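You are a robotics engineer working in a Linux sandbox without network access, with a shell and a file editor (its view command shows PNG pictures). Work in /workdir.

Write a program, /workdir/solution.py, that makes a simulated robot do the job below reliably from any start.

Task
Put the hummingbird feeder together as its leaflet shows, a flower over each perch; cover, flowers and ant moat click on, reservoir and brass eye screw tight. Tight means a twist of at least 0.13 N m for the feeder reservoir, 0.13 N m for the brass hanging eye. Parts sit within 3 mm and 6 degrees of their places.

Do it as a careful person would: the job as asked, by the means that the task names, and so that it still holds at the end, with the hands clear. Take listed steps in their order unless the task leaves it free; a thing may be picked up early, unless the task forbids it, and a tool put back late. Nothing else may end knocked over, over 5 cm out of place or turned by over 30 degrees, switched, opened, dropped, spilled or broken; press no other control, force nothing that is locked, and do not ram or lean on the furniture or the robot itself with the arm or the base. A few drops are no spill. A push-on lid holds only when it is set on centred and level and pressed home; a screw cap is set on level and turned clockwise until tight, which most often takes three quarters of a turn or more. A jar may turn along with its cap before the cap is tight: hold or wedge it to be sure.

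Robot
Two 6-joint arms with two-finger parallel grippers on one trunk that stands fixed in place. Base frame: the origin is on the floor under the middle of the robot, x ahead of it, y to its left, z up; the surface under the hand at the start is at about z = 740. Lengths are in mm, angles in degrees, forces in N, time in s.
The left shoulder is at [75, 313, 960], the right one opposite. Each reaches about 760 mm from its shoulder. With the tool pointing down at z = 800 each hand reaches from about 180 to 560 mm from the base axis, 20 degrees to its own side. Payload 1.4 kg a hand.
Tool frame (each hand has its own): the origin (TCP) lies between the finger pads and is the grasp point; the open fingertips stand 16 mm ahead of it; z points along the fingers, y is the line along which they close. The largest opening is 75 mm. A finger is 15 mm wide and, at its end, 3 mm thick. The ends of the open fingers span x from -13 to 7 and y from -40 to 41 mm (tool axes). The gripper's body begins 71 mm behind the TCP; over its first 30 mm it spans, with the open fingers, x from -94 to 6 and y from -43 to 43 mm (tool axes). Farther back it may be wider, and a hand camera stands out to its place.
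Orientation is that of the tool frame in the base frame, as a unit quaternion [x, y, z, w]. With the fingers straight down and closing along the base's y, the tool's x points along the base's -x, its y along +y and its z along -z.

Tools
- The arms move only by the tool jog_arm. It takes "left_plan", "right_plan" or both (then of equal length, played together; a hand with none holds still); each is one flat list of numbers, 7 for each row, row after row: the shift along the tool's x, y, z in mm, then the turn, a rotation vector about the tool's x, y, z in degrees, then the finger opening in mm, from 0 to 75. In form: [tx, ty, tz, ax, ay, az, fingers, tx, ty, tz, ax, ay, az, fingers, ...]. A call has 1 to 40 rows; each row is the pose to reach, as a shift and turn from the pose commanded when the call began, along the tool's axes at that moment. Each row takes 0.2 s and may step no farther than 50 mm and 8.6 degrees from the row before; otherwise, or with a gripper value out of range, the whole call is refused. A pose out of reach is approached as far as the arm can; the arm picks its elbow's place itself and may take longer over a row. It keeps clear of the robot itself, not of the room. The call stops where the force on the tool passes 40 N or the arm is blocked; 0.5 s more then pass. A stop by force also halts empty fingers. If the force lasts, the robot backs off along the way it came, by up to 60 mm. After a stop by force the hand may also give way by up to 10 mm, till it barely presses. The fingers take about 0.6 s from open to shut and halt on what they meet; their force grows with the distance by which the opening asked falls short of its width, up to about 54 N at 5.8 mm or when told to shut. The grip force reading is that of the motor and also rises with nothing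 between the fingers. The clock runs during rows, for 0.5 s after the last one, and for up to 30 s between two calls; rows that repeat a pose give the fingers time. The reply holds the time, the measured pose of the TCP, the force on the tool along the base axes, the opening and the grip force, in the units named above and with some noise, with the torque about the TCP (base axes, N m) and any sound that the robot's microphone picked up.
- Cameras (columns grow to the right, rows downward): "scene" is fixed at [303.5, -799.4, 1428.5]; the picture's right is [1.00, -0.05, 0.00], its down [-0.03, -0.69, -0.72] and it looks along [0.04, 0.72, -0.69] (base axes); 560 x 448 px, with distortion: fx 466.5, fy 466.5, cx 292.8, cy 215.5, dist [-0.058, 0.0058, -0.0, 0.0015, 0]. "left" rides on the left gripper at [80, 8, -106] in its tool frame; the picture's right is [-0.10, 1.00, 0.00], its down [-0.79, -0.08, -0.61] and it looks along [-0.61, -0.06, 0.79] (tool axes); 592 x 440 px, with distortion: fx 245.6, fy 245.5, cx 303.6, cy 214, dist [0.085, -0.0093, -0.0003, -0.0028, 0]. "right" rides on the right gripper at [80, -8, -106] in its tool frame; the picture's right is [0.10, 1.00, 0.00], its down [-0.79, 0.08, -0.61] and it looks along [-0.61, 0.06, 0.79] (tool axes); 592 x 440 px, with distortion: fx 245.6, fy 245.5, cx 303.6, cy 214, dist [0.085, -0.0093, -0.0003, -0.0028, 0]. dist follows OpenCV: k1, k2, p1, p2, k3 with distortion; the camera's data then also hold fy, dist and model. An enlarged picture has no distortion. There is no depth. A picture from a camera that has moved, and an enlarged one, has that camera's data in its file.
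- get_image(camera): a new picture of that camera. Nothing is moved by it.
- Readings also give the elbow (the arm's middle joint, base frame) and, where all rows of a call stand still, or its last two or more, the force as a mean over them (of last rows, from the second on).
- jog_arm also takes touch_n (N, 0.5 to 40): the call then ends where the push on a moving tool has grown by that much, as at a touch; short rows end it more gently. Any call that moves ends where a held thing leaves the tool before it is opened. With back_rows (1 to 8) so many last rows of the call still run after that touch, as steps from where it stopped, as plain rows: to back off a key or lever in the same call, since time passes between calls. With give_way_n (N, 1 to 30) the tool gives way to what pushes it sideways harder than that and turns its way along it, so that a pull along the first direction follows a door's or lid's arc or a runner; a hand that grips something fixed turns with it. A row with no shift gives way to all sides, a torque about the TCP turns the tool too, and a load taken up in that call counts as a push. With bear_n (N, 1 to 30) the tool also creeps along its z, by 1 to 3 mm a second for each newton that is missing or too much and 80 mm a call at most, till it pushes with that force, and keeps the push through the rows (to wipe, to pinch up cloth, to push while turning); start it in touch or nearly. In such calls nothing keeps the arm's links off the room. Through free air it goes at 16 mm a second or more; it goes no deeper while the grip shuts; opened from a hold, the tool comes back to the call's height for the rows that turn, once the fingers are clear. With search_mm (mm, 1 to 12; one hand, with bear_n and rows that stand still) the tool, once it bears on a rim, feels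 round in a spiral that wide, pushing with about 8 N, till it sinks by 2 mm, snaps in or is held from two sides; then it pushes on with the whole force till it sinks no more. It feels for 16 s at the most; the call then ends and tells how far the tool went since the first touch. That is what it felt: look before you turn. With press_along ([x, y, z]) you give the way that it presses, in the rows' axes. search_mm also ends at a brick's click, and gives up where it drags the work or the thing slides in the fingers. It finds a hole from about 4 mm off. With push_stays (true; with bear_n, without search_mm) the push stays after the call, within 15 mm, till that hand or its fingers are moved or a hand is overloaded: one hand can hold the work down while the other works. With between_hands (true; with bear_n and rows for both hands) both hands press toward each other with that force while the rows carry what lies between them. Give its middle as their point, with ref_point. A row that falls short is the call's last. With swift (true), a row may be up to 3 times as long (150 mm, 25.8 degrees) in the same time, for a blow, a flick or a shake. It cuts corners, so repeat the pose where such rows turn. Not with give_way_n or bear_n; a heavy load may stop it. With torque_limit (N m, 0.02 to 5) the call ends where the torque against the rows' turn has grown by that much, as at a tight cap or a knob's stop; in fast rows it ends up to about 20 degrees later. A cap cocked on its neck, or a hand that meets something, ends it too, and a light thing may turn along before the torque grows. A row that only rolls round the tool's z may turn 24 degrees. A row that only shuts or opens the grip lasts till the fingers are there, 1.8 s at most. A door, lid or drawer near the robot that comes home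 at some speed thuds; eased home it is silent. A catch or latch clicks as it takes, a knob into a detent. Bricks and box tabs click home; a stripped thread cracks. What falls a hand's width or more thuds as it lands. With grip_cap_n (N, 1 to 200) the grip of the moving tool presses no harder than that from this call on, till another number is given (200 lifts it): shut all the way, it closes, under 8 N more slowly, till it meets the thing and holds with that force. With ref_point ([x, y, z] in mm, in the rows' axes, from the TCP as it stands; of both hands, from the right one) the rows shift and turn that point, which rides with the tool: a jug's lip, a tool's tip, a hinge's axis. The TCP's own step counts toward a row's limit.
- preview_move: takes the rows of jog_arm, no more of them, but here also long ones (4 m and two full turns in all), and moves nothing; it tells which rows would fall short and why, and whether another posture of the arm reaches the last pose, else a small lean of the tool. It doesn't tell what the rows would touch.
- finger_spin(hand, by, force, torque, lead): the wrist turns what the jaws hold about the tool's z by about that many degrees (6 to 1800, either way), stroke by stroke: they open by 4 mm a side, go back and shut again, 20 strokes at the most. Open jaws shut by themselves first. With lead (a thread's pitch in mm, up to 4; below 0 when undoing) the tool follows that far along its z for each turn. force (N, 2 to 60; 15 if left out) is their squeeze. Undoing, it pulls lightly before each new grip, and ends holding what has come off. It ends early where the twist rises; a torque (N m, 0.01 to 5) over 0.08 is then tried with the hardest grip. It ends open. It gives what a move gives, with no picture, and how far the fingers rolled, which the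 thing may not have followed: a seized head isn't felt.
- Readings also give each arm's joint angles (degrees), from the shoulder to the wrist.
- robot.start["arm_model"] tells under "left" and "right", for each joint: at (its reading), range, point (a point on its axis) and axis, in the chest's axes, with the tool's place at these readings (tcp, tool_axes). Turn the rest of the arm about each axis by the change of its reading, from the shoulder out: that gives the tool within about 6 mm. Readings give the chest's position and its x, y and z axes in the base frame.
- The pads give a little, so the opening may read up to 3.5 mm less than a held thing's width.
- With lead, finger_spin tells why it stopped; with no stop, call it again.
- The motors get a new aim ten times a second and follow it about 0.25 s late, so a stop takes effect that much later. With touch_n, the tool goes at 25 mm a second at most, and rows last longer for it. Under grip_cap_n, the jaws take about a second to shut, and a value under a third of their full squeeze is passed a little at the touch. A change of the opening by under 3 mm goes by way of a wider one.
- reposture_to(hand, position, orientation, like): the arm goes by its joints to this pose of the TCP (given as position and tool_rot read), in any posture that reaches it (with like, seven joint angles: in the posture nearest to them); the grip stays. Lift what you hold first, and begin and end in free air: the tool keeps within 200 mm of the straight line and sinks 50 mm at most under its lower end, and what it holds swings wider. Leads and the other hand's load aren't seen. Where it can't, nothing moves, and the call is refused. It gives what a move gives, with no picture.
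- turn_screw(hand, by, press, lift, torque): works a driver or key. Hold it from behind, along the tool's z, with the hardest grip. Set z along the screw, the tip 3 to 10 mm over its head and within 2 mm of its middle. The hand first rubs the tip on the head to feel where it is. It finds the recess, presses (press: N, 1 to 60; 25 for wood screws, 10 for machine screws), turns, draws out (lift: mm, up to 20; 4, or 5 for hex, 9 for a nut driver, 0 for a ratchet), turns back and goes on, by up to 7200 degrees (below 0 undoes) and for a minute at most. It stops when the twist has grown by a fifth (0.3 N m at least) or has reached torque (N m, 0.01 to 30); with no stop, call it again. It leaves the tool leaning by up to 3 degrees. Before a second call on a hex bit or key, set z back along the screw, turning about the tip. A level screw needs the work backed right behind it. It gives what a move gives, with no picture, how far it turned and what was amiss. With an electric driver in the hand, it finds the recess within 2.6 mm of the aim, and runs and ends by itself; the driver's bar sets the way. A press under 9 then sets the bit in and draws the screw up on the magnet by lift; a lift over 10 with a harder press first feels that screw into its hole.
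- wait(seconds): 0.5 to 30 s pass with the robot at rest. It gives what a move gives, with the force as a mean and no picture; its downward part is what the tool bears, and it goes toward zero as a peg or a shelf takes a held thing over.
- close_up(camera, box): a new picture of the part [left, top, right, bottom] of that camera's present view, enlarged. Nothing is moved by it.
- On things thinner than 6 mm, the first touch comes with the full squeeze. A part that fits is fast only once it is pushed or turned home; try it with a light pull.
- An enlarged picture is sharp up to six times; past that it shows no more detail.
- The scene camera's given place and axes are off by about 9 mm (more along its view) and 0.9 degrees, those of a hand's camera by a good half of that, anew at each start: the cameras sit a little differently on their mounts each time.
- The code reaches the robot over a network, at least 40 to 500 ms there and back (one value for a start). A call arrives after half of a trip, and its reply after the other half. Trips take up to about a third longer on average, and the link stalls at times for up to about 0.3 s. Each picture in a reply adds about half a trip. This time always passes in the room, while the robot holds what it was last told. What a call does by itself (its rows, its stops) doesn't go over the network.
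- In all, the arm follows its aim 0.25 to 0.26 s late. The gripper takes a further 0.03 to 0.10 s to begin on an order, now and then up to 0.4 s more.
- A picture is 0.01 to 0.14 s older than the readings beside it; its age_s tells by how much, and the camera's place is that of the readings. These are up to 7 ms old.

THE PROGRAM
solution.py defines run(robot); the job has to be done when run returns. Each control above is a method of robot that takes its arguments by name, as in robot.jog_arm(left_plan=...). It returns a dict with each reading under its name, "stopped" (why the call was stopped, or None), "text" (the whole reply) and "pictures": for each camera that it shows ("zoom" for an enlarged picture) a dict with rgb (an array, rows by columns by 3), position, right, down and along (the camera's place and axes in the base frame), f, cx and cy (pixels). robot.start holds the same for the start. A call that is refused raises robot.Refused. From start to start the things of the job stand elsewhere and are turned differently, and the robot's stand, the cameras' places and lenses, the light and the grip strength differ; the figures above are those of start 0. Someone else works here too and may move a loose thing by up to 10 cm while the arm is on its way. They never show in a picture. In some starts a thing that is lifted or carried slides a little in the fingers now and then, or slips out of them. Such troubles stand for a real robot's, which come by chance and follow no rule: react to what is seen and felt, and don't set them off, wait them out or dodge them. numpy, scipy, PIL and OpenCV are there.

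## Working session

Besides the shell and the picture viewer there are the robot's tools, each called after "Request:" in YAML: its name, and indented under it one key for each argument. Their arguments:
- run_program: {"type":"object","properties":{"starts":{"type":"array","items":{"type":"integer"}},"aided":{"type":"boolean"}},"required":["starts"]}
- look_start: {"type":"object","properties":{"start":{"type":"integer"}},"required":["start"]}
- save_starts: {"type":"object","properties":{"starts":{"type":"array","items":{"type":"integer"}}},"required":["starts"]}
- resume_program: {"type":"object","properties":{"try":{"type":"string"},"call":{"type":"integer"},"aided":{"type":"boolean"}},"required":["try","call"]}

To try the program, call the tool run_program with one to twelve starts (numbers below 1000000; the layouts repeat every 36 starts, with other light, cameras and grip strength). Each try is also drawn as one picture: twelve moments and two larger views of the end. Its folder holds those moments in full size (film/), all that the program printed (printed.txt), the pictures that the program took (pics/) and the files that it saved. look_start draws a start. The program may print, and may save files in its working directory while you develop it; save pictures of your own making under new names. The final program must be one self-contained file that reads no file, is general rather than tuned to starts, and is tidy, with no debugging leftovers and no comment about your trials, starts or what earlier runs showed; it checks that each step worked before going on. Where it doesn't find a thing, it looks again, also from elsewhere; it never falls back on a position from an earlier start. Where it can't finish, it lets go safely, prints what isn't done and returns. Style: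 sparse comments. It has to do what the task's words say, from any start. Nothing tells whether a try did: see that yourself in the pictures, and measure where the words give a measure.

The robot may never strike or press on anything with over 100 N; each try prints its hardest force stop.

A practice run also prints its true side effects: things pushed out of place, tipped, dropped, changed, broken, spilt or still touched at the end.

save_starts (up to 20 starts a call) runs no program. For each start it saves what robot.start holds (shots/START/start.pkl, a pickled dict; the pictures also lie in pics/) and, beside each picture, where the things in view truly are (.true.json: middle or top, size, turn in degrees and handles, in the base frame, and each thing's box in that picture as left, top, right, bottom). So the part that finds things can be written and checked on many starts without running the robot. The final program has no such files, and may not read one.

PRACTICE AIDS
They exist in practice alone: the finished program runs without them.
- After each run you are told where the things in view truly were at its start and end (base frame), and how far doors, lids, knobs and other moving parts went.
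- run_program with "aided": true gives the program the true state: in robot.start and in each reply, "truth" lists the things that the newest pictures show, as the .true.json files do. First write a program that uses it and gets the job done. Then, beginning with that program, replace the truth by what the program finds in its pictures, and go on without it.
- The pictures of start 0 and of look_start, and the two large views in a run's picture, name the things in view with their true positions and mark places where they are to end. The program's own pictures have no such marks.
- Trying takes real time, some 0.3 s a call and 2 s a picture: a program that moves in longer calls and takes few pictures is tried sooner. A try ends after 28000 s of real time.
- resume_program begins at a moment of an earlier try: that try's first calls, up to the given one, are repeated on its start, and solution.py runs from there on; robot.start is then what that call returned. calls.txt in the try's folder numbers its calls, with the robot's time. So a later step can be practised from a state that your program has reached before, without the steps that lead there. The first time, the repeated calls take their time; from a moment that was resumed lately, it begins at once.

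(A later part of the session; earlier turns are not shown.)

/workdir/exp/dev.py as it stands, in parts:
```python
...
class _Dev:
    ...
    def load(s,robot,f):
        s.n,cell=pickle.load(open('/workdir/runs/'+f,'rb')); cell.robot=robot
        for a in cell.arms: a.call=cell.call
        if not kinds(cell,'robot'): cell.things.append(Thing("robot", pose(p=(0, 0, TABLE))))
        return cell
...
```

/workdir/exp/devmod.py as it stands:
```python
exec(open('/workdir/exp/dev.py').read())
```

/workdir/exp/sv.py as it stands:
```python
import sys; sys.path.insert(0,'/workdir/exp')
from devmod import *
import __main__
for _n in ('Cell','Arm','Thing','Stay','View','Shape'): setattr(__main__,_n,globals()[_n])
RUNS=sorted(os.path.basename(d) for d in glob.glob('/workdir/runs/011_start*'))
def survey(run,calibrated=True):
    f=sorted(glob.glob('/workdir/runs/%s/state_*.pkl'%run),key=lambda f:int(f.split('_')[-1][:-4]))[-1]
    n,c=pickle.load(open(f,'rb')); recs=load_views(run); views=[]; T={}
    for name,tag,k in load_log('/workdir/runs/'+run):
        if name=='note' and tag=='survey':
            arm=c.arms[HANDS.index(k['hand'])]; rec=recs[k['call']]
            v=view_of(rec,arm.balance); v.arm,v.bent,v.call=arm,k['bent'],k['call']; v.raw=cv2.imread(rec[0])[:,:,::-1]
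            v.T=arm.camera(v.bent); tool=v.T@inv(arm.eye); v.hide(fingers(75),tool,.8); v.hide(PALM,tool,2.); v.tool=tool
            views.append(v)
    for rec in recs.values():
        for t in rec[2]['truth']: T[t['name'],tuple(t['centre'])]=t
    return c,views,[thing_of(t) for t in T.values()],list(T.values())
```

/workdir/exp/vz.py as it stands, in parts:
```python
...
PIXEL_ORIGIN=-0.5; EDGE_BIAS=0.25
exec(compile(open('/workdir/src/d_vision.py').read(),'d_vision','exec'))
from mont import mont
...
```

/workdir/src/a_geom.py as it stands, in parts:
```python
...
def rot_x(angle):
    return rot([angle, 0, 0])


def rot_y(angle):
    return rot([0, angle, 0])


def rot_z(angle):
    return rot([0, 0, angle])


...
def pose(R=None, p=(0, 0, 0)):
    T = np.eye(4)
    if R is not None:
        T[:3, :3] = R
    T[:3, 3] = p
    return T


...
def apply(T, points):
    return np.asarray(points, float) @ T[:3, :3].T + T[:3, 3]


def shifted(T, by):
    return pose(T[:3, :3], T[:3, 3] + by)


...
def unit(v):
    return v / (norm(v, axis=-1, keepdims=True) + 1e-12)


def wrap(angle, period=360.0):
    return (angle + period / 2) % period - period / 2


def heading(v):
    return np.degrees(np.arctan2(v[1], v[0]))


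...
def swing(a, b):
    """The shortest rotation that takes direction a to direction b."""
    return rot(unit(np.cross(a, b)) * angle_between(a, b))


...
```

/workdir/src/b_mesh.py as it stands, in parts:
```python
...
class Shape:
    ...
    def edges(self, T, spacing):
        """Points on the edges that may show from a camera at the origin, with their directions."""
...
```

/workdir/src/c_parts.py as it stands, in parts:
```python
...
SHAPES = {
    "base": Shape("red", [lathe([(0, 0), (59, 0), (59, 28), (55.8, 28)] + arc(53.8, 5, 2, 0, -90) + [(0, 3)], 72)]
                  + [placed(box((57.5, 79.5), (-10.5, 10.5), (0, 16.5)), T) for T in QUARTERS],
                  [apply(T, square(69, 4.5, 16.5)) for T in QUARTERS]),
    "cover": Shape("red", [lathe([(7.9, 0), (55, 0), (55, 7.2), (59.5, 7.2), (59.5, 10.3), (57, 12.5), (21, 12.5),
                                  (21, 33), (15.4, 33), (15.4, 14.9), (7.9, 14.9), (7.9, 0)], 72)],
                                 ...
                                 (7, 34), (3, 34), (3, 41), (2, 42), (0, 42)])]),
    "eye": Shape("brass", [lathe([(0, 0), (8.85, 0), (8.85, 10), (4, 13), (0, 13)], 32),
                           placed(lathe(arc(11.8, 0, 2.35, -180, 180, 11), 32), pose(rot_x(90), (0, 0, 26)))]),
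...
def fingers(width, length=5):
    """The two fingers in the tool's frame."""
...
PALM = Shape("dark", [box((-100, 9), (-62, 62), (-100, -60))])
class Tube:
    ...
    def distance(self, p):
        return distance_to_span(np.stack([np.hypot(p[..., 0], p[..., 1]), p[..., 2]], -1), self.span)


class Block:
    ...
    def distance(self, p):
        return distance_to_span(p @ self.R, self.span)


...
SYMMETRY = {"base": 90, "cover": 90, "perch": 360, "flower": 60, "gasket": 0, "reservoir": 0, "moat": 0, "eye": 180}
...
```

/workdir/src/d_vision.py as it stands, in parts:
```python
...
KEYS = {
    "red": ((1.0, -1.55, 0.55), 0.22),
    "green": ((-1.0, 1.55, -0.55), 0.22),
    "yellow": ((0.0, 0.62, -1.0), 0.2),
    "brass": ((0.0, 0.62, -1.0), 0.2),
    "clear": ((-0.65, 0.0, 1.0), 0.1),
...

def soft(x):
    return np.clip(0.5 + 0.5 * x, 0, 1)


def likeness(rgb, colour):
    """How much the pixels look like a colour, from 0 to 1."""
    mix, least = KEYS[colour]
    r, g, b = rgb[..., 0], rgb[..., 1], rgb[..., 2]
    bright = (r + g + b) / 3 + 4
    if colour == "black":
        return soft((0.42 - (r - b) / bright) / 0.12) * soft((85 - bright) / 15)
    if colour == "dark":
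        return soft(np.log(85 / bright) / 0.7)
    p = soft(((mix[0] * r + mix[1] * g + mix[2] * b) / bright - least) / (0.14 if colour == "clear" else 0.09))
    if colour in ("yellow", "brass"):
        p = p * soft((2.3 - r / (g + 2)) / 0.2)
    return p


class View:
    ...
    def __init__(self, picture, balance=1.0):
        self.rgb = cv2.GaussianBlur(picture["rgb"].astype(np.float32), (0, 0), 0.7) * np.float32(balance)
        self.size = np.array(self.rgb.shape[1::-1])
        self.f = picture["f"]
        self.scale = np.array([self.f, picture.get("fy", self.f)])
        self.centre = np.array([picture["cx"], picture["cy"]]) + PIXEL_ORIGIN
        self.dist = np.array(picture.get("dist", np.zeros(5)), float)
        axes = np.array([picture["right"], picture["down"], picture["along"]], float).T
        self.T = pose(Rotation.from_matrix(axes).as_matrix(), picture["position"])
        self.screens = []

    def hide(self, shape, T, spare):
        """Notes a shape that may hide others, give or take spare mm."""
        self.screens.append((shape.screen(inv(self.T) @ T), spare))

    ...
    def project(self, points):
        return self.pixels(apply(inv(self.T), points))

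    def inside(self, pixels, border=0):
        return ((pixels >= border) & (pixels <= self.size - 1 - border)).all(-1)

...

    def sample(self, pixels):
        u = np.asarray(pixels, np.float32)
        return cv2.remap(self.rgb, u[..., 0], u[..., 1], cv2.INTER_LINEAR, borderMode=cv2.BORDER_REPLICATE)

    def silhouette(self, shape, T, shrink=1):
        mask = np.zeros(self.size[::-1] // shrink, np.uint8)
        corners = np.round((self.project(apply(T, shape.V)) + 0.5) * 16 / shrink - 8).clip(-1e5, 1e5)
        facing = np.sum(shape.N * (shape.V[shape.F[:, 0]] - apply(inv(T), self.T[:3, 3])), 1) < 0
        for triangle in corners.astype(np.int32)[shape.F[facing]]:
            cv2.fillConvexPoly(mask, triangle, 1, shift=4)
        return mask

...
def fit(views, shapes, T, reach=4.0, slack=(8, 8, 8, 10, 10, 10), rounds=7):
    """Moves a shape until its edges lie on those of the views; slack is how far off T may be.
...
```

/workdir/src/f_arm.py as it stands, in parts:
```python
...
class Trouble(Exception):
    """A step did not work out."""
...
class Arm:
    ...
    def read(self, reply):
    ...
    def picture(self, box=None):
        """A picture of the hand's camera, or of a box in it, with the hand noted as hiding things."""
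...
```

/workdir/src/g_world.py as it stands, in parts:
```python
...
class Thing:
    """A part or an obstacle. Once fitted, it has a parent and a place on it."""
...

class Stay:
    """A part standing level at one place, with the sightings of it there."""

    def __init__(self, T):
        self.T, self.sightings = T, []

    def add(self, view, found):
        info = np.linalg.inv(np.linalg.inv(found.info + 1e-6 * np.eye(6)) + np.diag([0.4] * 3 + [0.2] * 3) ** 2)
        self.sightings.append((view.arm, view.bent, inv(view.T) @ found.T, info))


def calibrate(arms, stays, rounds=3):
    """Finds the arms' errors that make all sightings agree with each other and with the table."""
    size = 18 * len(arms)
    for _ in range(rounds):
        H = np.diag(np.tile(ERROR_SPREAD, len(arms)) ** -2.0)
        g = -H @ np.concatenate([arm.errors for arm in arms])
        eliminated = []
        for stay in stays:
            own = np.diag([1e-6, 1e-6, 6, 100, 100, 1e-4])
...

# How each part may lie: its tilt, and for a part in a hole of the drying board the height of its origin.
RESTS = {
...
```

View /workdir/tmp/m.png

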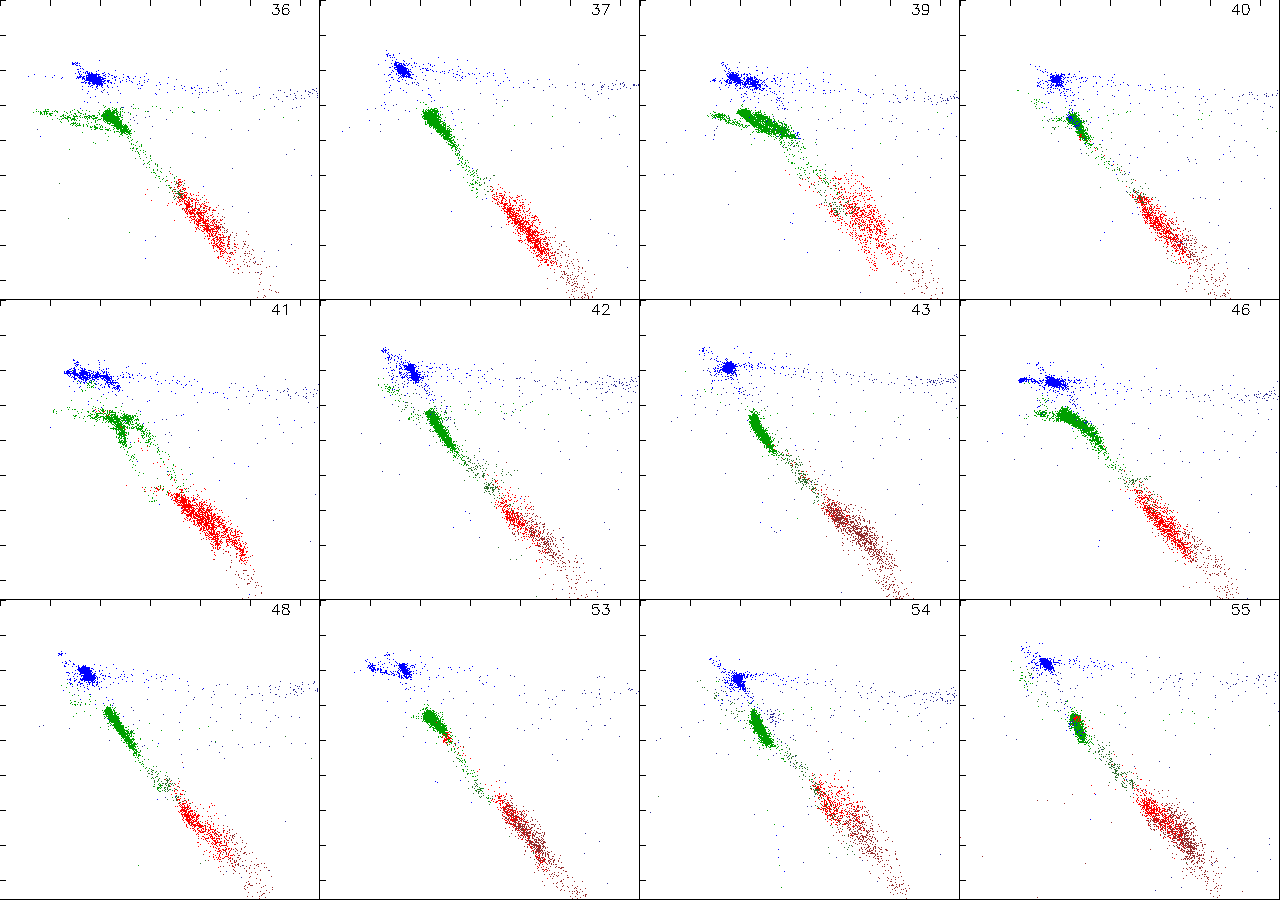

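```bash
cd /workdir; cp -r src tmp/src_ctx4; python3 - <<'E'
s=open('src/g_world.py').read()
i=s.index("# How each part may lie")
open('src/g_world.py','w').write(s[:i].rstrip()+"\n\n\n")

s=open('src/d_vision.py').read()
s=s.replace('''    if colour == "black":
''','''    if colour in BLUENESS:
        blue, red = np.log((b + 1) / (g + 1)), np.log((r + 1) / (g + 1))
        low, high, reddest = BLUENESS[colour]
        return soft(np.minimum(np.minimum(blue - low, high - blue), reddest - red) / 0.04) * (bright > 55)
    if colour == "black":
''')
s=s.replace('''    mix, least = KEYS[colour]
    r, g, b = rgb''','''    r, g, b = rgb''').replace('''    p = soft(((mix[0]''','''    mix, least = KEYS[colour]
    p = soft(((mix[0]''')
s=s.replace('''

def soft(x):''','''# The range of log(blue / green), and the most of log(red / green).
BLUENESS = {"paper": (-0.23, 0.2, 0.3), "table": (-0.46, -0.23, 0.3), "wood": (-0.9, -0.47, 0.55)}


def soft(x):''',1)
s=s.replace('''        self.screens = []

''','''        self.screens, self.hand = [], []

    @functools.cached_property
    def open(self):
        """The pixels that the hand does not hide."""
        hidden = np.zeros(self.size[::-1], np.uint8)
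        for shape, T in self.hand:
            hidden |= self.silhouette(shape, self.T @ T)
        return cv2.dilate(hidden, np.ones((2 * int(self.f / 90) + 1,) * 2)) == 0

''')
s=s.replace('''    def sample(self, pixels):
        u = np.asarray(pixels, np.float32)
        return cv2.remap(self.rgb, u[..., 0], u[..., 1], cv2.INTER_LINEAR, borderMode=cv2.BORDER_REPLICATE)
''','''    def sample(self, pixels):
        u = np.asarray(pixels, np.float32)
        return cv2.remap(self.rgb, u[..., 0], u[..., 1], cv2.INTER_LINEAR, borderMode=cv2.BORDER_REPLICATE)

    def lookup(self, points, *layers):
        """The values of pixel maps at a grid of points; 0 outside the picture."""
        P = apply(inv(self.T), points.reshape(-1, 3))
        u = np.where(P[:, 2:] > 0.4 * norm(P, axis=1)[:, None], self.pixels(P), -9)
        u = u.astype(np.float32).reshape(*points.shape[:2], 2)
        return [cv2.remap(layer.astype(np.float32), u[..., 0], u[..., 1], cv2.INTER_LINEAR) for layer in layers]
''')
open('src/d_vision.py','w').write(s)
E
cat > src/h_find.py <<'E'
# ---------------------------------------------------------------- finding things

# How each part may lie: its tilt, or for an upright part on a support the height of its origin.
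RESTS = {
    "base": [np.eye(3)],
    "cover": [np.eye(3)],
    "perch": [rot_y(23), rot_y(-8) @ rot_x(180), rot_y(-90), 13.0]
             + [rot_x(side * tilt) @ rot_z(-side * 13) for side in (-1, 1) for tilt in (77, 90)],
    "flower": [np.eye(3), rot_x(180), rot_y(58), rot_y(58) @ rot_z(30), 6.5],
    "gasket": [np.eye(3)],
    "reservoir": [np.eye(3), rot_y(90)],
    "moat": [np.eye(3), rot_y(62), rot_y(80), rot_y(162)],
    "eye": [np.eye(3), rot_x(104), rot_x(-104)],
}
MAP_STEP = 4.0
MAP = np.stack(np.meshgrid(np.arange(80, 1000, MAP_STEP), np.arange(-780, 780, MAP_STEP), TABLE, indexing="ij"), -1)[:, :, 0]


def resting(kind, rest, yaw):
    """The pose of a part that lies with its middle over the origin."""
    shape = SHAPES[kind]
    R, z = (np.eye(3), rest) if np.isscalar(rest) else (rest, -(shape.shell @ rest[2]).min())
    R = rot_z(yaw) @ R
    return pose(R, np.r_[-(R @ shape.middle)[:2], TABLE + z])


@functools.lru_cache(None)
def resting_poses(kind):
    poses = []
    for rest in RESTS[kind]:
        period = SYMMETRY[kind] if np.isscalar(rest) or abs(rest[2, 2]) > 0.999 else 360
        poses += [resting(kind, rest, yaw) for yaw in range(0, max(period, 1), 15 if SYMMETRY[kind] >= 90 else 20)]
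    return np.array(poses)


@functools.lru_cache(None)
def surface_points(shape, n=4000):
    """Points spread evenly over a shape's surface."""
    A, B, C = shape.V[shape.F].transpose(1, 0, 2)
    area = np.cumsum(norm(np.cross(B - A, C - A), axis=1))
    k = np.searchsorted(area, (np.arange(n) + 0.5) / n * area[-1])
    u, v = np.sqrt(np.arange(n) * 0.754878 % 1)[:, None], (np.arange(n) * 0.569840 % 1)[:, None]
    return (A[k] * (1 - u) + B[k] * u * (1 - v) + C[k] * u * v).astype(np.float32)


def blobs(view, colour, valid):
    """Masks of the patches of one colour."""
    mask = ((likeness(view.rgb, colour) > 0.5) & valid).astype(np.uint8)
    if colour == "clear":
        kernel = np.ones((2 * int(view.f / 120) + 1,) * 2)
        mask = cv2.morphologyEx(cv2.morphologyEx(mask, cv2.MORPH_CLOSE, kernel), cv2.MORPH_OPEN, kernel)
    count, labels, stats, _ = cv2.connectedComponentsWithStats(mask)
    return [labels == k for k in range(1, count) if stats[k, cv2.CC_STAT_AREA] > (view.f / 55) ** 2]


def match_blob(view, blob, valid, shape, poses, cells=36):
    """Poses of a shape, shifted along the table, by how well their silhouettes cover a blob, as (overlap, pose)."""
    camera, pixels = view.T[:3, 3], np.argwhere(blob)[:, ::-1]
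    ray = unit(view.rays(pixels[::len(pixels) // 200 + 1]).mean(0))
    middles = poses[:, :3, :3] @ shape.middle + poses[:, :3, 3]
    far = (np.median(middles[:, 2]) - camera[2]) / min(ray[2], -0.01)
    R, cell = swing(UP, ray), 2.7 * shape.radius / cells
    area = len(pixels) * (far * (ray @ view.T[:3, 2]) ** 1.5 / view.f / cell) ** 2
    if ray[2] > -0.3 or not 0.04 < area / cells ** 2 < 0.75:
        return []
    grid = (np.stack(np.mgrid[:cells, :cells], -1) - (cells - 1) / 2) * cell
    seen, valid = (layer > 0.5 for layer in view.lookup(camera + far * ray + grid @ R.T[:2], blob, valid))
    beyond = max(area - 1.2 * seen.sum(), 0)
    points, matches = surface_points(shape) - np.float32(shape.middle), []
    for T, middle in zip(poses, middles):
        P = points @ np.float32(T[:3, :3].T @ R)
        flat = P[:, :2] * (0.975 * far / cell / ((middle[2] - camera[2]) / ray[2] + P[:, 2:]))
        shift, step = np.zeros(2), np.zeros(2)
        for _ in range(2 if valid.all() else 4):
            shift = shift - step
            whole = np.zeros((cells, cells), bool)
            whole[tuple(np.clip(flat + np.float32(shift + cells / 2), 0, cells - 1).astype(int).T)] = True
            drawn = whole & valid
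            step = grid[drawn].sum(0) / cell / max(drawn.sum(), 1)
        through = far * ray + R[:, :2] @ (shift - step) * cell
        overlap = (drawn & seen).sum() / ((drawn | seen).sum() + beyond) * (drawn.sum() / whole.sum()) ** 0.4
        matches.append((overlap, shifted(T, camera + through * (middle[2] - camera[2]) / through[2] - middle)))
    return sorted(matches, key=lambda match: -match[0])


def unhidden(view, things):
    """The pixels of a view that show neither the hand nor the leaflet's print."""
    valid = view.open.copy()
    for thing in things:
        if thing.kind == "leaflet":
            sheet = apply(thing.T @ pose(rot_y(36)), box((-1, 1), (-218, 218), (4, 335))[0])
            rays = view.rays(np.argwhere(valid[::4, ::4])[:, ::-1] * 4 + 1.5)
            C = inv(thing.T @ pose(rot_y(36)))
            start, rays = apply(C, view.T[:3, 3]), rays @ C[:3, :3].T
            hit = start - rays * start[0] / np.where(rays[:, :1] * start[0] < 0, rays[:, :1], -1e-6 * start[0])
            mask = np.zeros(valid[::4, ::4].shape, np.uint8)
            mask[valid[::4, ::4]] = (np.abs(hit[:, 1]) < 218) & (hit[:, 2] > 2) & (hit[:, 2] < 340)
            valid &= np.kron(mask, np.ones((4, 4), np.uint8))[:len(valid), :valid.shape[1]] == 0
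    return valid


def detect(views, kinds, things, table):
    """The parts of these kinds that the views show, the surest first, as [weight, kind, pose, middle]."""
    found = []
    for view in views:
        valid = unhidden(view, things)
        for colour in {SHAPES[kind].colour for kind in kinds}:
            for blob in blobs(view, colour, valid):
                found += [(overlap, kind, T, apply(T, SHAPES[kind].middle), view) for kind in SOLID_PARTS[colour]
                          for overlap, T in match_blob(view, blob, valid, SHAPES[kind], resting_poses(kind))[:1]]
    groups = []
    for overlap, kind, T, middle, view in sorted(found, key=lambda entry: -entry[0]):
        if overlap > 0.45 and (table is None or table.margin(middle) > -10):
            weight = (overlap - 0.4) ** 2
            near = [group for group in groups if group[1] == kind and norm(group[3] - middle) < 12 + SHAPES[kind].radius / 2]
            if near:
                near[0][0] += weight
            else:
                groups.append([weight, kind, T, middle])
    kept = []
    for group in sorted(groups, key=lambda group: -group[0]):
        colour, radius = SHAPES[group[1]].colour, SHAPES[group[1]].radius
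        if not any(SHAPES[other[1]].colour == colour and norm(other[3] - group[3]) < 0.8 * max(radius, SHAPES[other[1]].radius)
                   for other in kept):
            kept.append(group)
    return [group for group in kept if group[1] in kinds]


SOLID_PARTS = {colour: [kind for kind in SHAPES if SHAPES[kind].colour == colour] for colour in KEYS}


class Table:
    """The table top as the views show it, and the things on it that are not parts."""

    def __init__(self, views):
        def mosaic(colour, height):
            layers = np.array([view.lookup(MAP + UP * height, likeness(view.rgb, colour) * view.open, view.open)
                               for view in views])
            return layers[:, 0].max(0), layers[:, 0].sum(0) / (layers[:, 1].sum(0) + 0.05)

        free = cv2.morphologyEx(np.uint8(mosaic("table", 0)[0] > 0.6), cv2.MORPH_OPEN, np.ones((5, 5)))
        _, labels, stats, _ = cv2.connectedComponentsWithStats(free)
        if len(stats) < 2:
            raise Trouble("the table is not in view")
        self.edges = ConvexHull(MAP[labels == 1 + np.argmax(stats[1:, cv2.CC_STAT_AREA])][:, :2]).equations
        top = self.margin(MAP) > 0
        wood = mosaic("wood", 14)[1] * top
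        board = best_place(wood, lambda x, y: np.maximum(np.abs(x) - 125, np.abs(y) - 75), range(0, 180, 2))
        wood = wood * (Thing("board", board).distance(MAP + UP) > 12)
        stand = best_place(wood, lambda x, y: np.hypot(x, y) - 36, [0])
        leaflet = best_place(mosaic("paper", 0)[1] * (MAP[..., 0] > 500),
                             lambda x, y: np.where(x < 30, np.maximum(-x, np.abs(y) - 212), 99), range(-24, 25, 2))
        self.things = [Thing("board", board), Thing("stand", stand), Thing("leaflet", leaflet)]
        DEV.maps = free, wood  # dev

    def margin(self, points):
        return -(points[..., :2] @ self.edges[:, :2].T + self.edges[:, 2]).max(-1)


def best_place(layer, distance, yaws):
    """The pose at which a figure, given by the distance from its outline, best matches a map."""
    grid, best = np.stack(np.mgrid[-60:61, -60:61], -1) * MAP_STEP, (-np.inf, None)
    for yaw in yaws:
        d = distance(*np.moveaxis(grid @ rot_z(yaw)[:2, :2], -1, 0))
        kernel = np.clip(-d / 2, -1, 1) * (d < 20) * np.where(d < -20, 0.3, 1)
        score = cv2.filter2D(np.float32(layer - 0.35), -1, np.float32(kernel))
        at = np.unravel_index(np.argmax(score), score.shape)
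        best = max(best, (score[at], yaw, at))
    return pose(rot_z(best[1]), MAP[best[2]])


E
git -C /workdir status >/dev/null 2>&1; mv src/i_job.py src/j_job.py; mv src/h_plan.py src/i_plan.py
sed -i 's/"eye": Shape("brass"/"eye": Shape("yellow"/' src/c_parts.py; sed -i '/"brass": ((0.0/d; s/if colour in ("yellow", "brass"):/if colour == "yellow":/' src/d_vision.py
cat > tmp/t2.py <<'E'
import sys; sys.path.insert(0,'/workdir/exp')
from sv import *
from lays import top
ims=[]
for run in RUNS:
    c,views,things,_=survey(run); t0=time.process_time()
    for a in c.arms: a.errors=np.zeros(18)
    for v in views: v.T=v.arm.camera(v.bent); v.hand=[(fingers(75),inv(v.arm.eye)),(PALM,inv(v.arm.eye))]
    stays={}; n=[0,0]
    for v in views:
        for w,kind,T,m in detect([v],('base','cover'),[],None):
            f=fit([v],SHAPES[kind],T,14,(25,25,25,6,6,10),9)
            if f.score>.7 and f.shown>.45:
                st=stays.setdefault(kind,Stay(f.T))
                turn=round(wrap(heading(st.T[:3,0])-heading(f.T[:3,0]))/90)*90; f.T=f.T@pose(rot_z(turn))
                st.add(v,f); n[c.arms.index(v.arm)]+=1
    calibrate(c.arms,list(stays.values()),5)
    for v in views: v.T=v.arm.camera(v.bent)
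    t1=time.process_time(); tb=Table(views); t2=time.process_time()
    found=detect(views,list(SHAPES),tb.things,tb); t3=time.process_time()
    out=''
    for t in tb.things:
        u=[x for x in things if x.kind==t.kind]
        if u: out+=' %s %s'%(t.kind[:2],np.r_[gap(u[0].T,t.T)[:2],wrap(heading(t.T[:3,0])-heading(u[0].T[:3,0]),180)*(t.kind!='stand')].round().astype(int))
    print(run[-2:],n,'%.1f %.1f %.1f'%(t1-t0,t2-t1,t3-t2),out)
    s='   '
    for k in SHAPES:
        s+=' '+k[:3]
        for w,kind,T,m in [g for g in found if g[1]==k]:
            e=min([norm(m-x.middle) for x in things if x.kind==k],default=999); s+=' %.2f/%d'%(w,e)
    print(s)
    im=np.repeat(DEV.maps[0][::-1,::-1,None]*100+(tb.margin(MAP)>0)[::-1,::-1,None]*100,3,2).astype(np.uint8); im[...,2]=np.maximum(im[...,2],DEV.maps[1][::-1,::-1]*255); ims.append(im)
cv2.imwrite('tmp/m.png',np.vstack([np.hstack(ims[i:i+4]) for i in (0,4,8)]))
E
python3 tmp/t2.py
```

```text
36 [6, 1] 4.4 3.1 6.3  bo [ 1  7 -1] st [-3 10  0] le [ 6 -8  1]
    bas 0.54/4 cov 0.82/6 0.13/309 per 0.14/88 0.13/48 0.12/113 0.12/74 0.12/56 0.11/5 0.09/68 0.09/9 0.07/60 0.07/66 0.06/100 0.06/31 0.03/14 0.02/87 0.01/121 flo 0.63/10 0.33/3 0.27/78 0.23/95 0.19/32 0.15/41 0.15/54 0.11/113 0.08/29 0.04/82 0.01/208 0.01/214 gas res 0.02/391 0.01/443 0.00/578 moa 0.36/7 0.07/316 0.02/636 0.01/277 eye 0.07/260 0.06/409 0.05/673 0.01/615
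37 [6, 6] 3.3 2.8 6.6  bo [-11  -7   0] st [-5  0  0] le [-3 -5  1]
    bas 1.29/10 cov 0.85/10 per 0.58/7 0.48/9 0.40/12 0.34/12 flo 1.12/14 0.90/10 0.72/10 0.41/13 0.00/134 gas 0.02/8 res 0.26/66 moa 1.35/6 0.04/286 eye 0.22/537 0.21/8 0.11/587
39 [6, 5] 4.3 2.8 5.5  bo [-14  -1   0] st [-25 -12   0] le [-38  13  -1]
    bas 0.59/16 cov 0.61/21 0.09/446 0.01/616 per 0.26/11 0.14/9 0.12/12 0.10/22 0.03/55 flo 0.50/6 0.49/11 0.23/11 0.21/47 0.11/10 0.08/36 0.04/69 gas res moa 1.08/37 eye 0.32/517 0.23/613 0.17/672 0.12/31 0.10/869
40 [7, 5] 3.1 2.8 6.3  bo [-27  27   0] st [-25  -2   0] le [-19  -9   1]
    bas 0.70/55 0.17/129 cov 0.98/25 0.00/542 per 0.34/14 0.28/12 0.21/10 0.15/49 0.15/40 0.13/51 0.06/9 0.06/83 0.05/40 0.04/125 0.04/54 0.02/26 flo 0.72/19 0.42/47 0.26/64 0.25/31 0.22/10 0.18/19 0.15/24 0.12/48 0.11/69 0.07/31 gas 0.08/21 0.02/70 res 0.05/35 0.04/654 0.00/548 moa 1.12/21 0.20/47 0.12/154 0.04/417 0.03/551 0.01/564 eye 0.15/683 0.15/601 0.09/710 0.02/281 0.01/93 0.00/178 0.00/36
41 [7, 3] 3.2 2.8 7.1  bo [ 361 -369   86] st [ 27 -98   0] le [  20 -105   -3]
    bas 0.64/96 0.02/599 cov 0.83/89 per 0.31/114 0.30/124 0.25/79 0.25/142 0.24/105 0.12/88 0.10/65 0.07/102 0.05/52 flo 0.76/100 0.50/60 0.49/142 0.44/101 0.22/114 0.21/49 0.19/151 0.17/89 0.16/129 0.02/331 0.02/155 0.02/230 0.02/317 gas res 0.09/290 0.01/145 0.00/117 moa 0.26/101 0.11/366 0.06/423 0.04/496 0.01/198 eye 0.59/290 0.53/540 0.32/533 0.12/594 0.02/449 0.01/391 0.00/218 0.00/344
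42 [4, 6] 3.7 2.7 4.7  bo [1 9 0] st [-1  4  0] le [4 3 1]
    bas 0.96/4 cov 0.84/4 per 0.74/3 0.38/5 0.17/6 0.08/5 flo 0.87/3 0.79/3 0.38/10 0.30/11 0.08/110 0.05/157 0.04/123 0.02/139 gas 0.12/4 res 0.14/9 0.05/68 moa 1.44/4 0.02/676 0.02/760 eye 0.06/5 0.01/671
43 [6, 5] 3.2 2.8 5.0  bo [-16   0   0] st [-21  -2   0] le [-17   0   0]
    bas 0.96/15 cov 0.72/20 per 0.53/15 0.45/19 0.40/13 0.17/15 flo 1.10/18 0.85/19 0.72/11 0.34/15 0.07/38 0.05/615 0.02/154 gas 0.27/18 res 0.09/49 0.01/66 moa 0.91/14 0.07/628 eye 0.06/17
46 [5, 4] 4.4 2.8 6.4  bo [-12  15   2] st [-25  -6   0] le [-27   6   0]
    bas 0.61/21 cov 0.72/17 0.06/534 per 0.37/12 0.27/13 0.24/21 0.21/11 flo 0.97/15 0.95/14 0.57/16 0.38/13 0.09/89 0.01/553 gas 0.01/850 res moa 1.13/35 0.05/506 eye 0.15/530 0.03/460 0.02/25 0.01/148
48 [4, 7] 3.5 2.8 5.6  bo [-1 21  4] st [-31  12   0] le [-16  39   4]
    bas 0.64/30 cov 0.59/28 per 0.58/32 0.33/26 0.28/20 0.13/17 0.02/48 flo 0.73/25 0.59/16 0.44/18 0.42/16 0.15/625 0.09/86 0.05/75 0.01/79 gas 0.08/11 0.00/29 res 0.03/80 0.03/39 0.01/172 moa 0.77/24 0.45/39 0.04/748 0.04/680 0.02/229 eye 0.03/19 0.02/278 0.02/350 0.02/281 0.02/302 0.01/267 0.01/322
53 [5, 4] 3.5 2.9 7.6  bo [  3 -11   2] st [-307 -548    0] le [4 7 2]
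    bas 0.49/3 cov 0.28/24 0.14/263 0.08/141 0.01/109 per 0.31/13 0.28/9 0.27/7 0.21/7 0.03/68 0.03/121 0.03/92 0.01/177 flo 0.71/16 0.70/7 0.69/1 0.57/15 0.10/61 0.10/118 0.09/215 0.04/150 0.04/61 0.01/210 gas 0.02/6 0.00/438 res 0.06/34 0.00/138 moa 0.15/36 0.14/158 0.11/268 0.10/414 0.08/88 0.08/159 0.05/242 0.04/384 0.01/331 0.00/428 eye 0.18/129 0.13/430 0.08/195 0.06/10 0.05/254 0.01/334 0.01/239 0.00/351 0.00/430
54 [6, 2] 4.2 2.9 6.8  bo [ 511 -415   88] st [  13 -928    0] le [ 18 -14   1]
    bas 0.69/15 cov 0.36/14 per 0.16/13 0.09/19 0.08/126 0.07/50 0.07/87 0.06/228 0.05/100 0.04/55 0.04/17 0.04/15 0.03/78 0.01/121 0.01/177 0.01/169 flo 0.87/22 0.49/15 0.25/121 0.21/37 0.17/105 0.16/82 0.15/12 0.13/51 0.12/92 0.12/48 0.11/377 0.10/40 0.05/101 0.05/219 0.04/150 0.04/202 0.03/163 0.02/177 0.02/135 gas 0.22/19 res 0.03/23 0.02/376 0.02/682 0.01/513 moa 0.26/18 0.01/1119 0.01/1097 0.01/1109 0.01/673 0.01/771 eye 0.14/784 0.11/815 0.01/126
55 [6, 5] 4.9 3.3 9.6  bo [-43   4   0] st [-51  -6   0] le [-45  -3   0]
    bas 0.60/45 0.15/91 0.12/162 cov 0.84/52 per 0.41/44 0.25/27 0.20/58 0.19/35 0.19/25 0.17/18 0.16/78 0.16/126 0.14/114 0.14/72 0.11/63 0.07/92 0.01/84 flo 1.00/39 0.46/70 0.44/26 0.44/64 0.40/22 0.37/39 0.22/41 0.20/101 0.14/117 0.10/35 0.06/280 0.01/278 0.01/129 gas 0.01/786 res 0.22/38 0.15/49 0.02/106 0.02/225 moa 1.14/56 0.01/193 eye 0.27/412 0.17/408 0.16/159 0.14/479 0.11/346 0.08/255 0.07/203 0.06/442 0.05/453 0.05/51 0.00/807
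```

```bash
cd /workdir; cat > tmp/t3.py <<'E'
import sys; sys.path.insert(0,'/workdir/exp')
from sv import *
ims=[]
for run in sys.argv[1:]:
    c,views,things,_=survey('011_start'+run)
    for a in c.arms: a.errors=np.zeros(18); print(gap(a.given_mount,a.mount))
    for v in views: v.T=v.arm.camera(v.bent); v.hand=[(fingers(75),inv(v.arm.eye)),(PALM,inv(v.arm.eye))]
    stays={}; S=[]
    for v in views:
        for w,kind,T,m in detect([v],('base','cover'),[],None):
            f=fit([v],SHAPES[kind],T,14,(25,25,25,6,6,10),9); u=[t for t in things if t.kind==kind][0]
            g=gap(u.T,f.T); g[5]=wrap(g[5],90)
            print(v.call,v.arm.hand[0],kind,'%.2f %.2f %.2f'%(w**.5+.4,f.score,f.shown),g.round().astype(int),int(norm(v.T[:3,3]-m)),np.sqrt(np.diag(np.linalg.inv(f.info+1e-6*np.eye(6)))).round(1))
E
python3 tmp/t3.py 36 41
```

```text
[  0.09   1.21 -10.78  -0.02   0.17   0.09]
[-6.02  2.43  5.46 -0.06  0.21  0.29]
4 l cover 0.86 0.90 0.89 [-4 -7 -7  3  2 34] 442 [3.  3.7 5.4 2.1 1.3 6.1]
4 l base 0.77 0.91 1.00 [  3 -12 -11   2   2   1] 620 [2.6 4.3 3.2 0.9 0.9 0.9]
7 l cover 0.56 0.56 0.74 [ 730 -422   -7   -1   -1  -25] 994 [53.  48.6 25.6  4.1  5.5 16. ]
10 l cover 0.77 0.71 1.00 [734 -78   5  -9  -5  37] 808 [34.2  3.2 13.7  2.5  2.9 14.9]
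10 l base 0.66 0.63 0.94 [678  11   7  -5  -6  35] 822 [29.8  4.7 11.   2.3  2.2  3.5]
10 l cover 0.57 0.61 0.36 [  59 -235   13   -1    1   32] 353 [ 7.3  9.  15.9  2.7  3.9  3.6]
10 l cover 0.48 0.71 0.41 [ 657 -561   -4   -7    3  -43] 883 [142.8 119.9  75.2  11.9   4.1  24.5]
19 l cover 0.80 0.87 0.89 [-10   1  -4   3   1  31] 344 [0.5 0.5 1.9 1.4 1.2 1.5]
19 l base 0.78 0.92 1.00 [ -3  -3 -12  -4   1   1] 467 [1.  2.3 2.3 1.  0.9 0.5]
22 l cover 0.84 0.90 0.92 [ -8  18  -5   4  -2 -37] 409 [1.9 1.4 3.2 1.7 1.7 5.3]
22 l cover 0.69 0.68 0.66 [  55 -218    8   -4   -2    5] 448 [14.3  4.1 17.3  3.8  4.6  8.2]
25 r cover 0.76 0.65 0.90 [  48 -259    9   -6   -5   -5] 610 [ 7.  11.2  8.1  2.9  2.3  4.2]
31 r cover 0.64 0.57 1.00 [ 811 -266   -3   -2   -2   21] 877 [62.8 14.5 22.4  5.1  4.8 40.9]
31 r base 0.64 0.40 1.00 [ 654 -179    2   -3    4   37] 783 [22.   2.6  8.6  2.4  2.5  4.7]
31 r cover 0.57 0.62 0.37 [  68 -243    2    2    1   16] 349 [ 4.7  6.6 10.   1.5  2.9  2.8]
40 r cover 0.74 0.67 0.93 [  54 -261   14    2   -6   24] 463 [2.  4.5 4.4 2.6 1.8 2.1]
43 r cover 0.81 0.94 1.00 [ -1 -10 -14   2   3  -3] 537 [3.  5.8 4.7 1.8 1.3 3.4]
[-6.18 -2.98  4.78 -0.24  0.25 -0.06]
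[-1.26 -0.75  3.02  0.11 -0.07  0.49]
4 l cover 0.85 0.92 0.82 [ 14  15   5  -4  -3 -15] 418 [3.5 1.1 4.3 1.9 1.6 4.9]
4 l base 0.52 0.04 0.76 [ 53 746  -2   0   0  11] 673 [261.6 353.3 354.9  34.1 105.5  34.7]
7 l base 0.67 0.91 0.67 [17  9  3  1 -1  1] 433 [1.4 1.9 2.2 0.8 1.  0.5]
10 l base 0.83 0.98 0.91 [ 13 -12   7  -1  -4   0] 333 [0.9 0.5 1.5 1.1 0.9 0.6]
19 l cover 0.91 0.94 1.00 [14 -3  3 -4 -3  9] 338 [0.7 0.5 1.8 1.4 1.2 2.2]
19 l base 0.81 0.97 0.77 [20 -6  3  0 -5  0] 436 [2.5 2.6 3.7 1.1 1.3 0.7]
22 l base 0.88 0.91 1.00 [ 13 -16   9  -2  -1   0] 497 [4.  0.8 3.5 1.2 1.4 1.2]
22 l cover 0.77 0.90 0.77 [  7 -16  -3  -3   2 -36] 438 [3.6 3.2 5.3 2.2 2.  6.1]
25 r cover 0.67 0.72 0.51 [ 104 -228    5   -1   -6  -42] 737 [14.3 19.7 11.8  3.1  2.8  6. ]
31 r cover 0.64 0.72 0.69 [ 111 -206   -2    2   -3  -30] 445 [3.1 5.2 5.1 3.3 3.1 2.3]
31 r base 0.55 0.48 0.58 [559 -65  -1   1  -6 -28] 803 [68.4 18.  26.6  4.5  3.4  2.6]
40 r cover 0.69 0.78 0.61 [ 108 -220    9   -2  -10  -37] 584 [ 6.6 11.6  8.4  4.2  1.7  3.8]
```

```bash
cd /workdir; python3 - <<'E'
s=open('src/g_world.py').read()
i=s.index("class Stay:"); j=s.index("def calibrate")
s=s[:i]+'''class Stay:
    """A part standing level at one place, with the sightings of it there. Only the base shows its turn well."""

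    def __init__(self, kind, T):
        self.kind, self.T, self.sightings = kind, T, []

    def add(self, view, found):
        turn = heading(self.T[:, 0]) - heading(found.T[:, 0])
        T = found.T @ pose(rot_z(turn - wrap(turn, 90) * (self.kind == "base")))
        floor = np.diag([0.4, 0.4, 0.4, 0.2, 0.2, 0.2 if self.kind == "base" else 99]) ** 2
        info = np.linalg.inv(np.linalg.inv(found.info + 1e-6 * np.eye(6)) + floor)
        self.sightings.append((view.arm, view.bent, inv(view.T) @ T, info))


'''+s[j:]
open('src/g_world.py','w').write(s)
s=open('tmp/t2.py').read()
i=s.index("    for v in views:\n        for w,kind,T,m in detect([v]"); j=s.index("    calibrate(")
s=s[:i]+'''    pf='tmp/cal_%s.pkl'%run
    for v in views:
        if os.path.exists(pf): break
        for u in things:
            if u.kind in('base','cover','moat') and norm(u.middle-v.T[:3,3])<650:
                ok=v.open; ms=[m for b in blobs(v,'red',ok) for m in match_blob(v,b,ok,u.shape,resting_poses(u.kind)[:6 if u.kind!='moat' else 1])[:1] if norm(m[1][:3,3]-u.T[:3,3])<60]
                if not ms: continue
                f=fit([v],u.shape,max(ms,key=lambda m:m[0])[1],14,(25,25,25,6,6,10),9)
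                if f.score>.8 and f.shown>.45:
                    stays.setdefault(u.kind,Stay(u.kind,f.T)).add(v,f); n[c.arms.index(v.arm)]+=1
'''+s[j:]
s=s.replace("    calibrate(c.arms,list(stays.values()),5)\n","""    if not os.path.exists(pf): calibrate(c.arms,list(stays.values()),5); pickle.dump([a.errors for a in c.arms],open(pf,'wb'))
    for a,e in zip(c.arms,pickle.load(open(pf,'rb'))): a.errors=e
""").replace("if g[1]==k]","if g[1]==k][:COUNTS[k]+1]")
open('tmp/t2.py','w').write(s)
E
python3 tmp/t2.py
```

```text
36 [7, 4] 3.6 3.7 8.2  bo [ 9 -1  1] st [9 6 0] le [18 -4  1]
    bas 0.74/7 cov 0.80/8 per 0.35/11 0.32/9 0.31/10 0.29/13 0.01/118 flo 0.90/20 0.50/18 0.36/10 0.35/10 0.00/159 gas res 0.01/453 moa 0.36/11 0.08/325 eye 0.04/705 0.00/21
37 [9, 6] 2.3 3.0 8.2  bo [-15  -3   0] st [-5  0  0] le [-3 -5  1]
    bas 1.29/11 cov 0.86/9 per 0.54/24 0.49/9 0.41/12 0.31/13 0.00/154 flo 1.10/14 0.89/11 0.73/6 0.44/13 0.00/134 gas 0.02/8 res 0.18/66 moa 1.34/6 0.03/285 eye 0.34/534 0.25/8
39 [8, 4] 2.3 3.2 6.1  bo [-10  -5   0] st [-9 -4  0] le [-2 -3 -1]
    bas 0.72/9 cov 0.83/8 0.08/451 per 0.34/13 0.23/8 0.18/9 0.13/13 flo 1.15/8 1.01/14 0.99/3 0.38/9 0.05/71 gas res moa 1.26/9 0.00/763 eye 0.46/707 0.43/646
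40 [9, 5] 1.8 2.8 6.2  bo [5 7 0] st [ 7 10  0] le [13  3 -1]
    bas 1.19/11 cov 1.04/11 per 0.48/11 0.46/12 0.45/12 0.30/6 flo 1.24/6 0.63/12 0.56/8 0.34/12 gas 0.09/9 res 0.05/39 moa 1.33/13 0.12/148 eye 0.01/7 0.00/77
41 [8, 2] 1.6 2.7 6.7  bo [-7 -1  0] st [-9  6  0] le [0 7 1]
    bas 0.85/4 cov 0.62/13 per 0.45/6 0.44/13 0.41/5 0.35/5 0.03/45 flo 1.49/7 0.76/5 0.66/7 0.30/18 0.02/360 gas res 0.01/61 0.01/64 moa 0.26/9 0.11/263 eye 0.46/595 0.12/522
42 [9, 5] 1.9 2.8 4.8  bo [5 5 2] st [3 4 0] le [8 3 1]
    bas 0.99/7 cov 0.86/6 per 0.78/6 0.39/7 0.16/8 0.09/7 flo 0.89/5 0.81/6 0.38/12 0.32/11 0.08/113 gas 0.12/6 res 0.15/11 0.05/70 moa 1.44/8 0.03/677 eye 0.07/7 0.01/675
43 [7, 5] 1.7 2.8 5.1  bo [-16  -4   0] st [-13  -2   0] le [-9  0  0]
    bas 0.98/12 cov 0.74/14 per 0.51/14 0.47/14 0.44/13 0.16/17 flo 1.13/12 0.87/19 0.82/15 0.34/14 0.05/626 gas 0.31/12 res 0.11/8 0.01/73 moa 0.88/8 0.06/632 eye 0.52/498 0.37/484
46 [7, 3] 2.2 2.9 6.9  bo [-8 -5  0] st [-5 -2  0] le [-3 -6  0]
    bas 0.72/12 cov 0.78/6 0.06/553 per 0.40/7 0.29/8 0.27/14 0.25/10 0.00/318 flo 1.36/2 1.28/8 0.51/8 0.36/8 0.09/103 gas 0.01/865 0.00/655 res moa 1.19/5 0.04/521 eye 0.30/164 0.29/86
48 [6, 6] 2.1 2.8 5.6  bo [3 5 0] st [1 4 0] le [4 7 0]
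    bas 0.73/6 cov 0.79/2 per 0.56/7 0.42/4 0.36/3 0.09/6 flo 0.90/5 0.69/7 0.46/6 0.44/6 0.00/93 gas 0.15/1 res 0.14/62 0.03/83 moa 1.33/4 0.03/695 eye 0.18/465 0.09/569
53 [7, 4] 1.7 2.7 7.7  bo [-1 -7  0] st [9 0 0] le [ 16 -13   0]
    bas 1.07/9 cov 0.58/7 0.01/322 per 0.54/5 0.45/6 0.42/9 0.33/3 flo 0.94/7 0.84/6 0.83/5 0.81/12 0.04/56 gas 0.03/3 0.01/438 res 0.06/87 0.01/76 moa 0.95/11 eye 0.11/85 0.08/3
54 [6, 1] 1.3 2.8 5.9  bo [3 1 0] st [5 0 0] le [ 6 -6  1]
    bas 0.77/3 cov 0.36/1 per 0.71/4 0.50/2 0.30/3 0.28/3 flo 1.67/7 1.54/4 1.10/7 0.14/389 0.10/8 gas 0.30/3 res 0.03/15 moa 0.25/9 eye 0.47/402 0.39/453
55 [11, 4] 1.8 2.9 6.3  bo [-11   8   0] st [-11  10   0] le [-9 17  0]
    bas 0.89/10 cov 0.89/17 per 0.64/15 0.62/8 0.44/10 0.42/11 flo 1.59/12 1.15/9 0.82/9 0.64/11 0.04/272 gas 0.01/785 res 0.25/54 0.15/17 moa 1.13/19 eye 0.68/803 0.06/16
```

```bash
cd /workdir; cat > tmp/t4.py <<'E'
import sys; sys.path.insert(0,'/workdir/exp')
from sv import *
rows=[]
for run in RUNS[:12:1]:
    c,views,things,_=survey(run)
    for a,e in zip(c.arms,pickle.load(open('tmp/cal_%s.pkl'%run,'rb'))): a.errors=e
    for v in views: v.T=v.arm.camera(v.bent); v.hand=[(fingers(75),inv(v.arm.eye)),(PALM,inv(v.arm.eye))]
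    row=[]
    for k,h in (('gasket',22),('eye',24),('reservoir',60)):
        u=[t for t in things if t.kind==k][0]; vs=[]
        for v in views:
            p=v.project(u.middle[None])[0]
            if v.inside(p,10) and v.open[int(p[1]),int(p[0])]: vs.append((norm(u.middle-v.T[:3,3]),v,p))
        vs.sort(key=lambda x:x[0])
        for i in range(2):
            if i>=len(vs): row.append(np.zeros((110,220,3),np.uint8)); continue
            d,v,p=vs[i]; a=cv2.getRectSubPix(np.clip(v.rgb[:,:,::-1],0,255).astype(np.uint8),(2*h,2*h),tuple(p)); m=cv2.getRectSubPix(np.uint8(likeness(v.rgb,SHAPES[k].colour)*v.open*255),(2*h,2*h),tuple(p))
            row.append(cv2.resize(np.hstack([a,np.dstack([m]*3)]),(220,110),interpolation=cv2.INTER_NEAREST))
    rows.append(np.hstack(row))
cv2.imwrite('tmp/m.png',np.vstack(rows))
E
python3 tmp/t4.py
```

```text
(no output)
```

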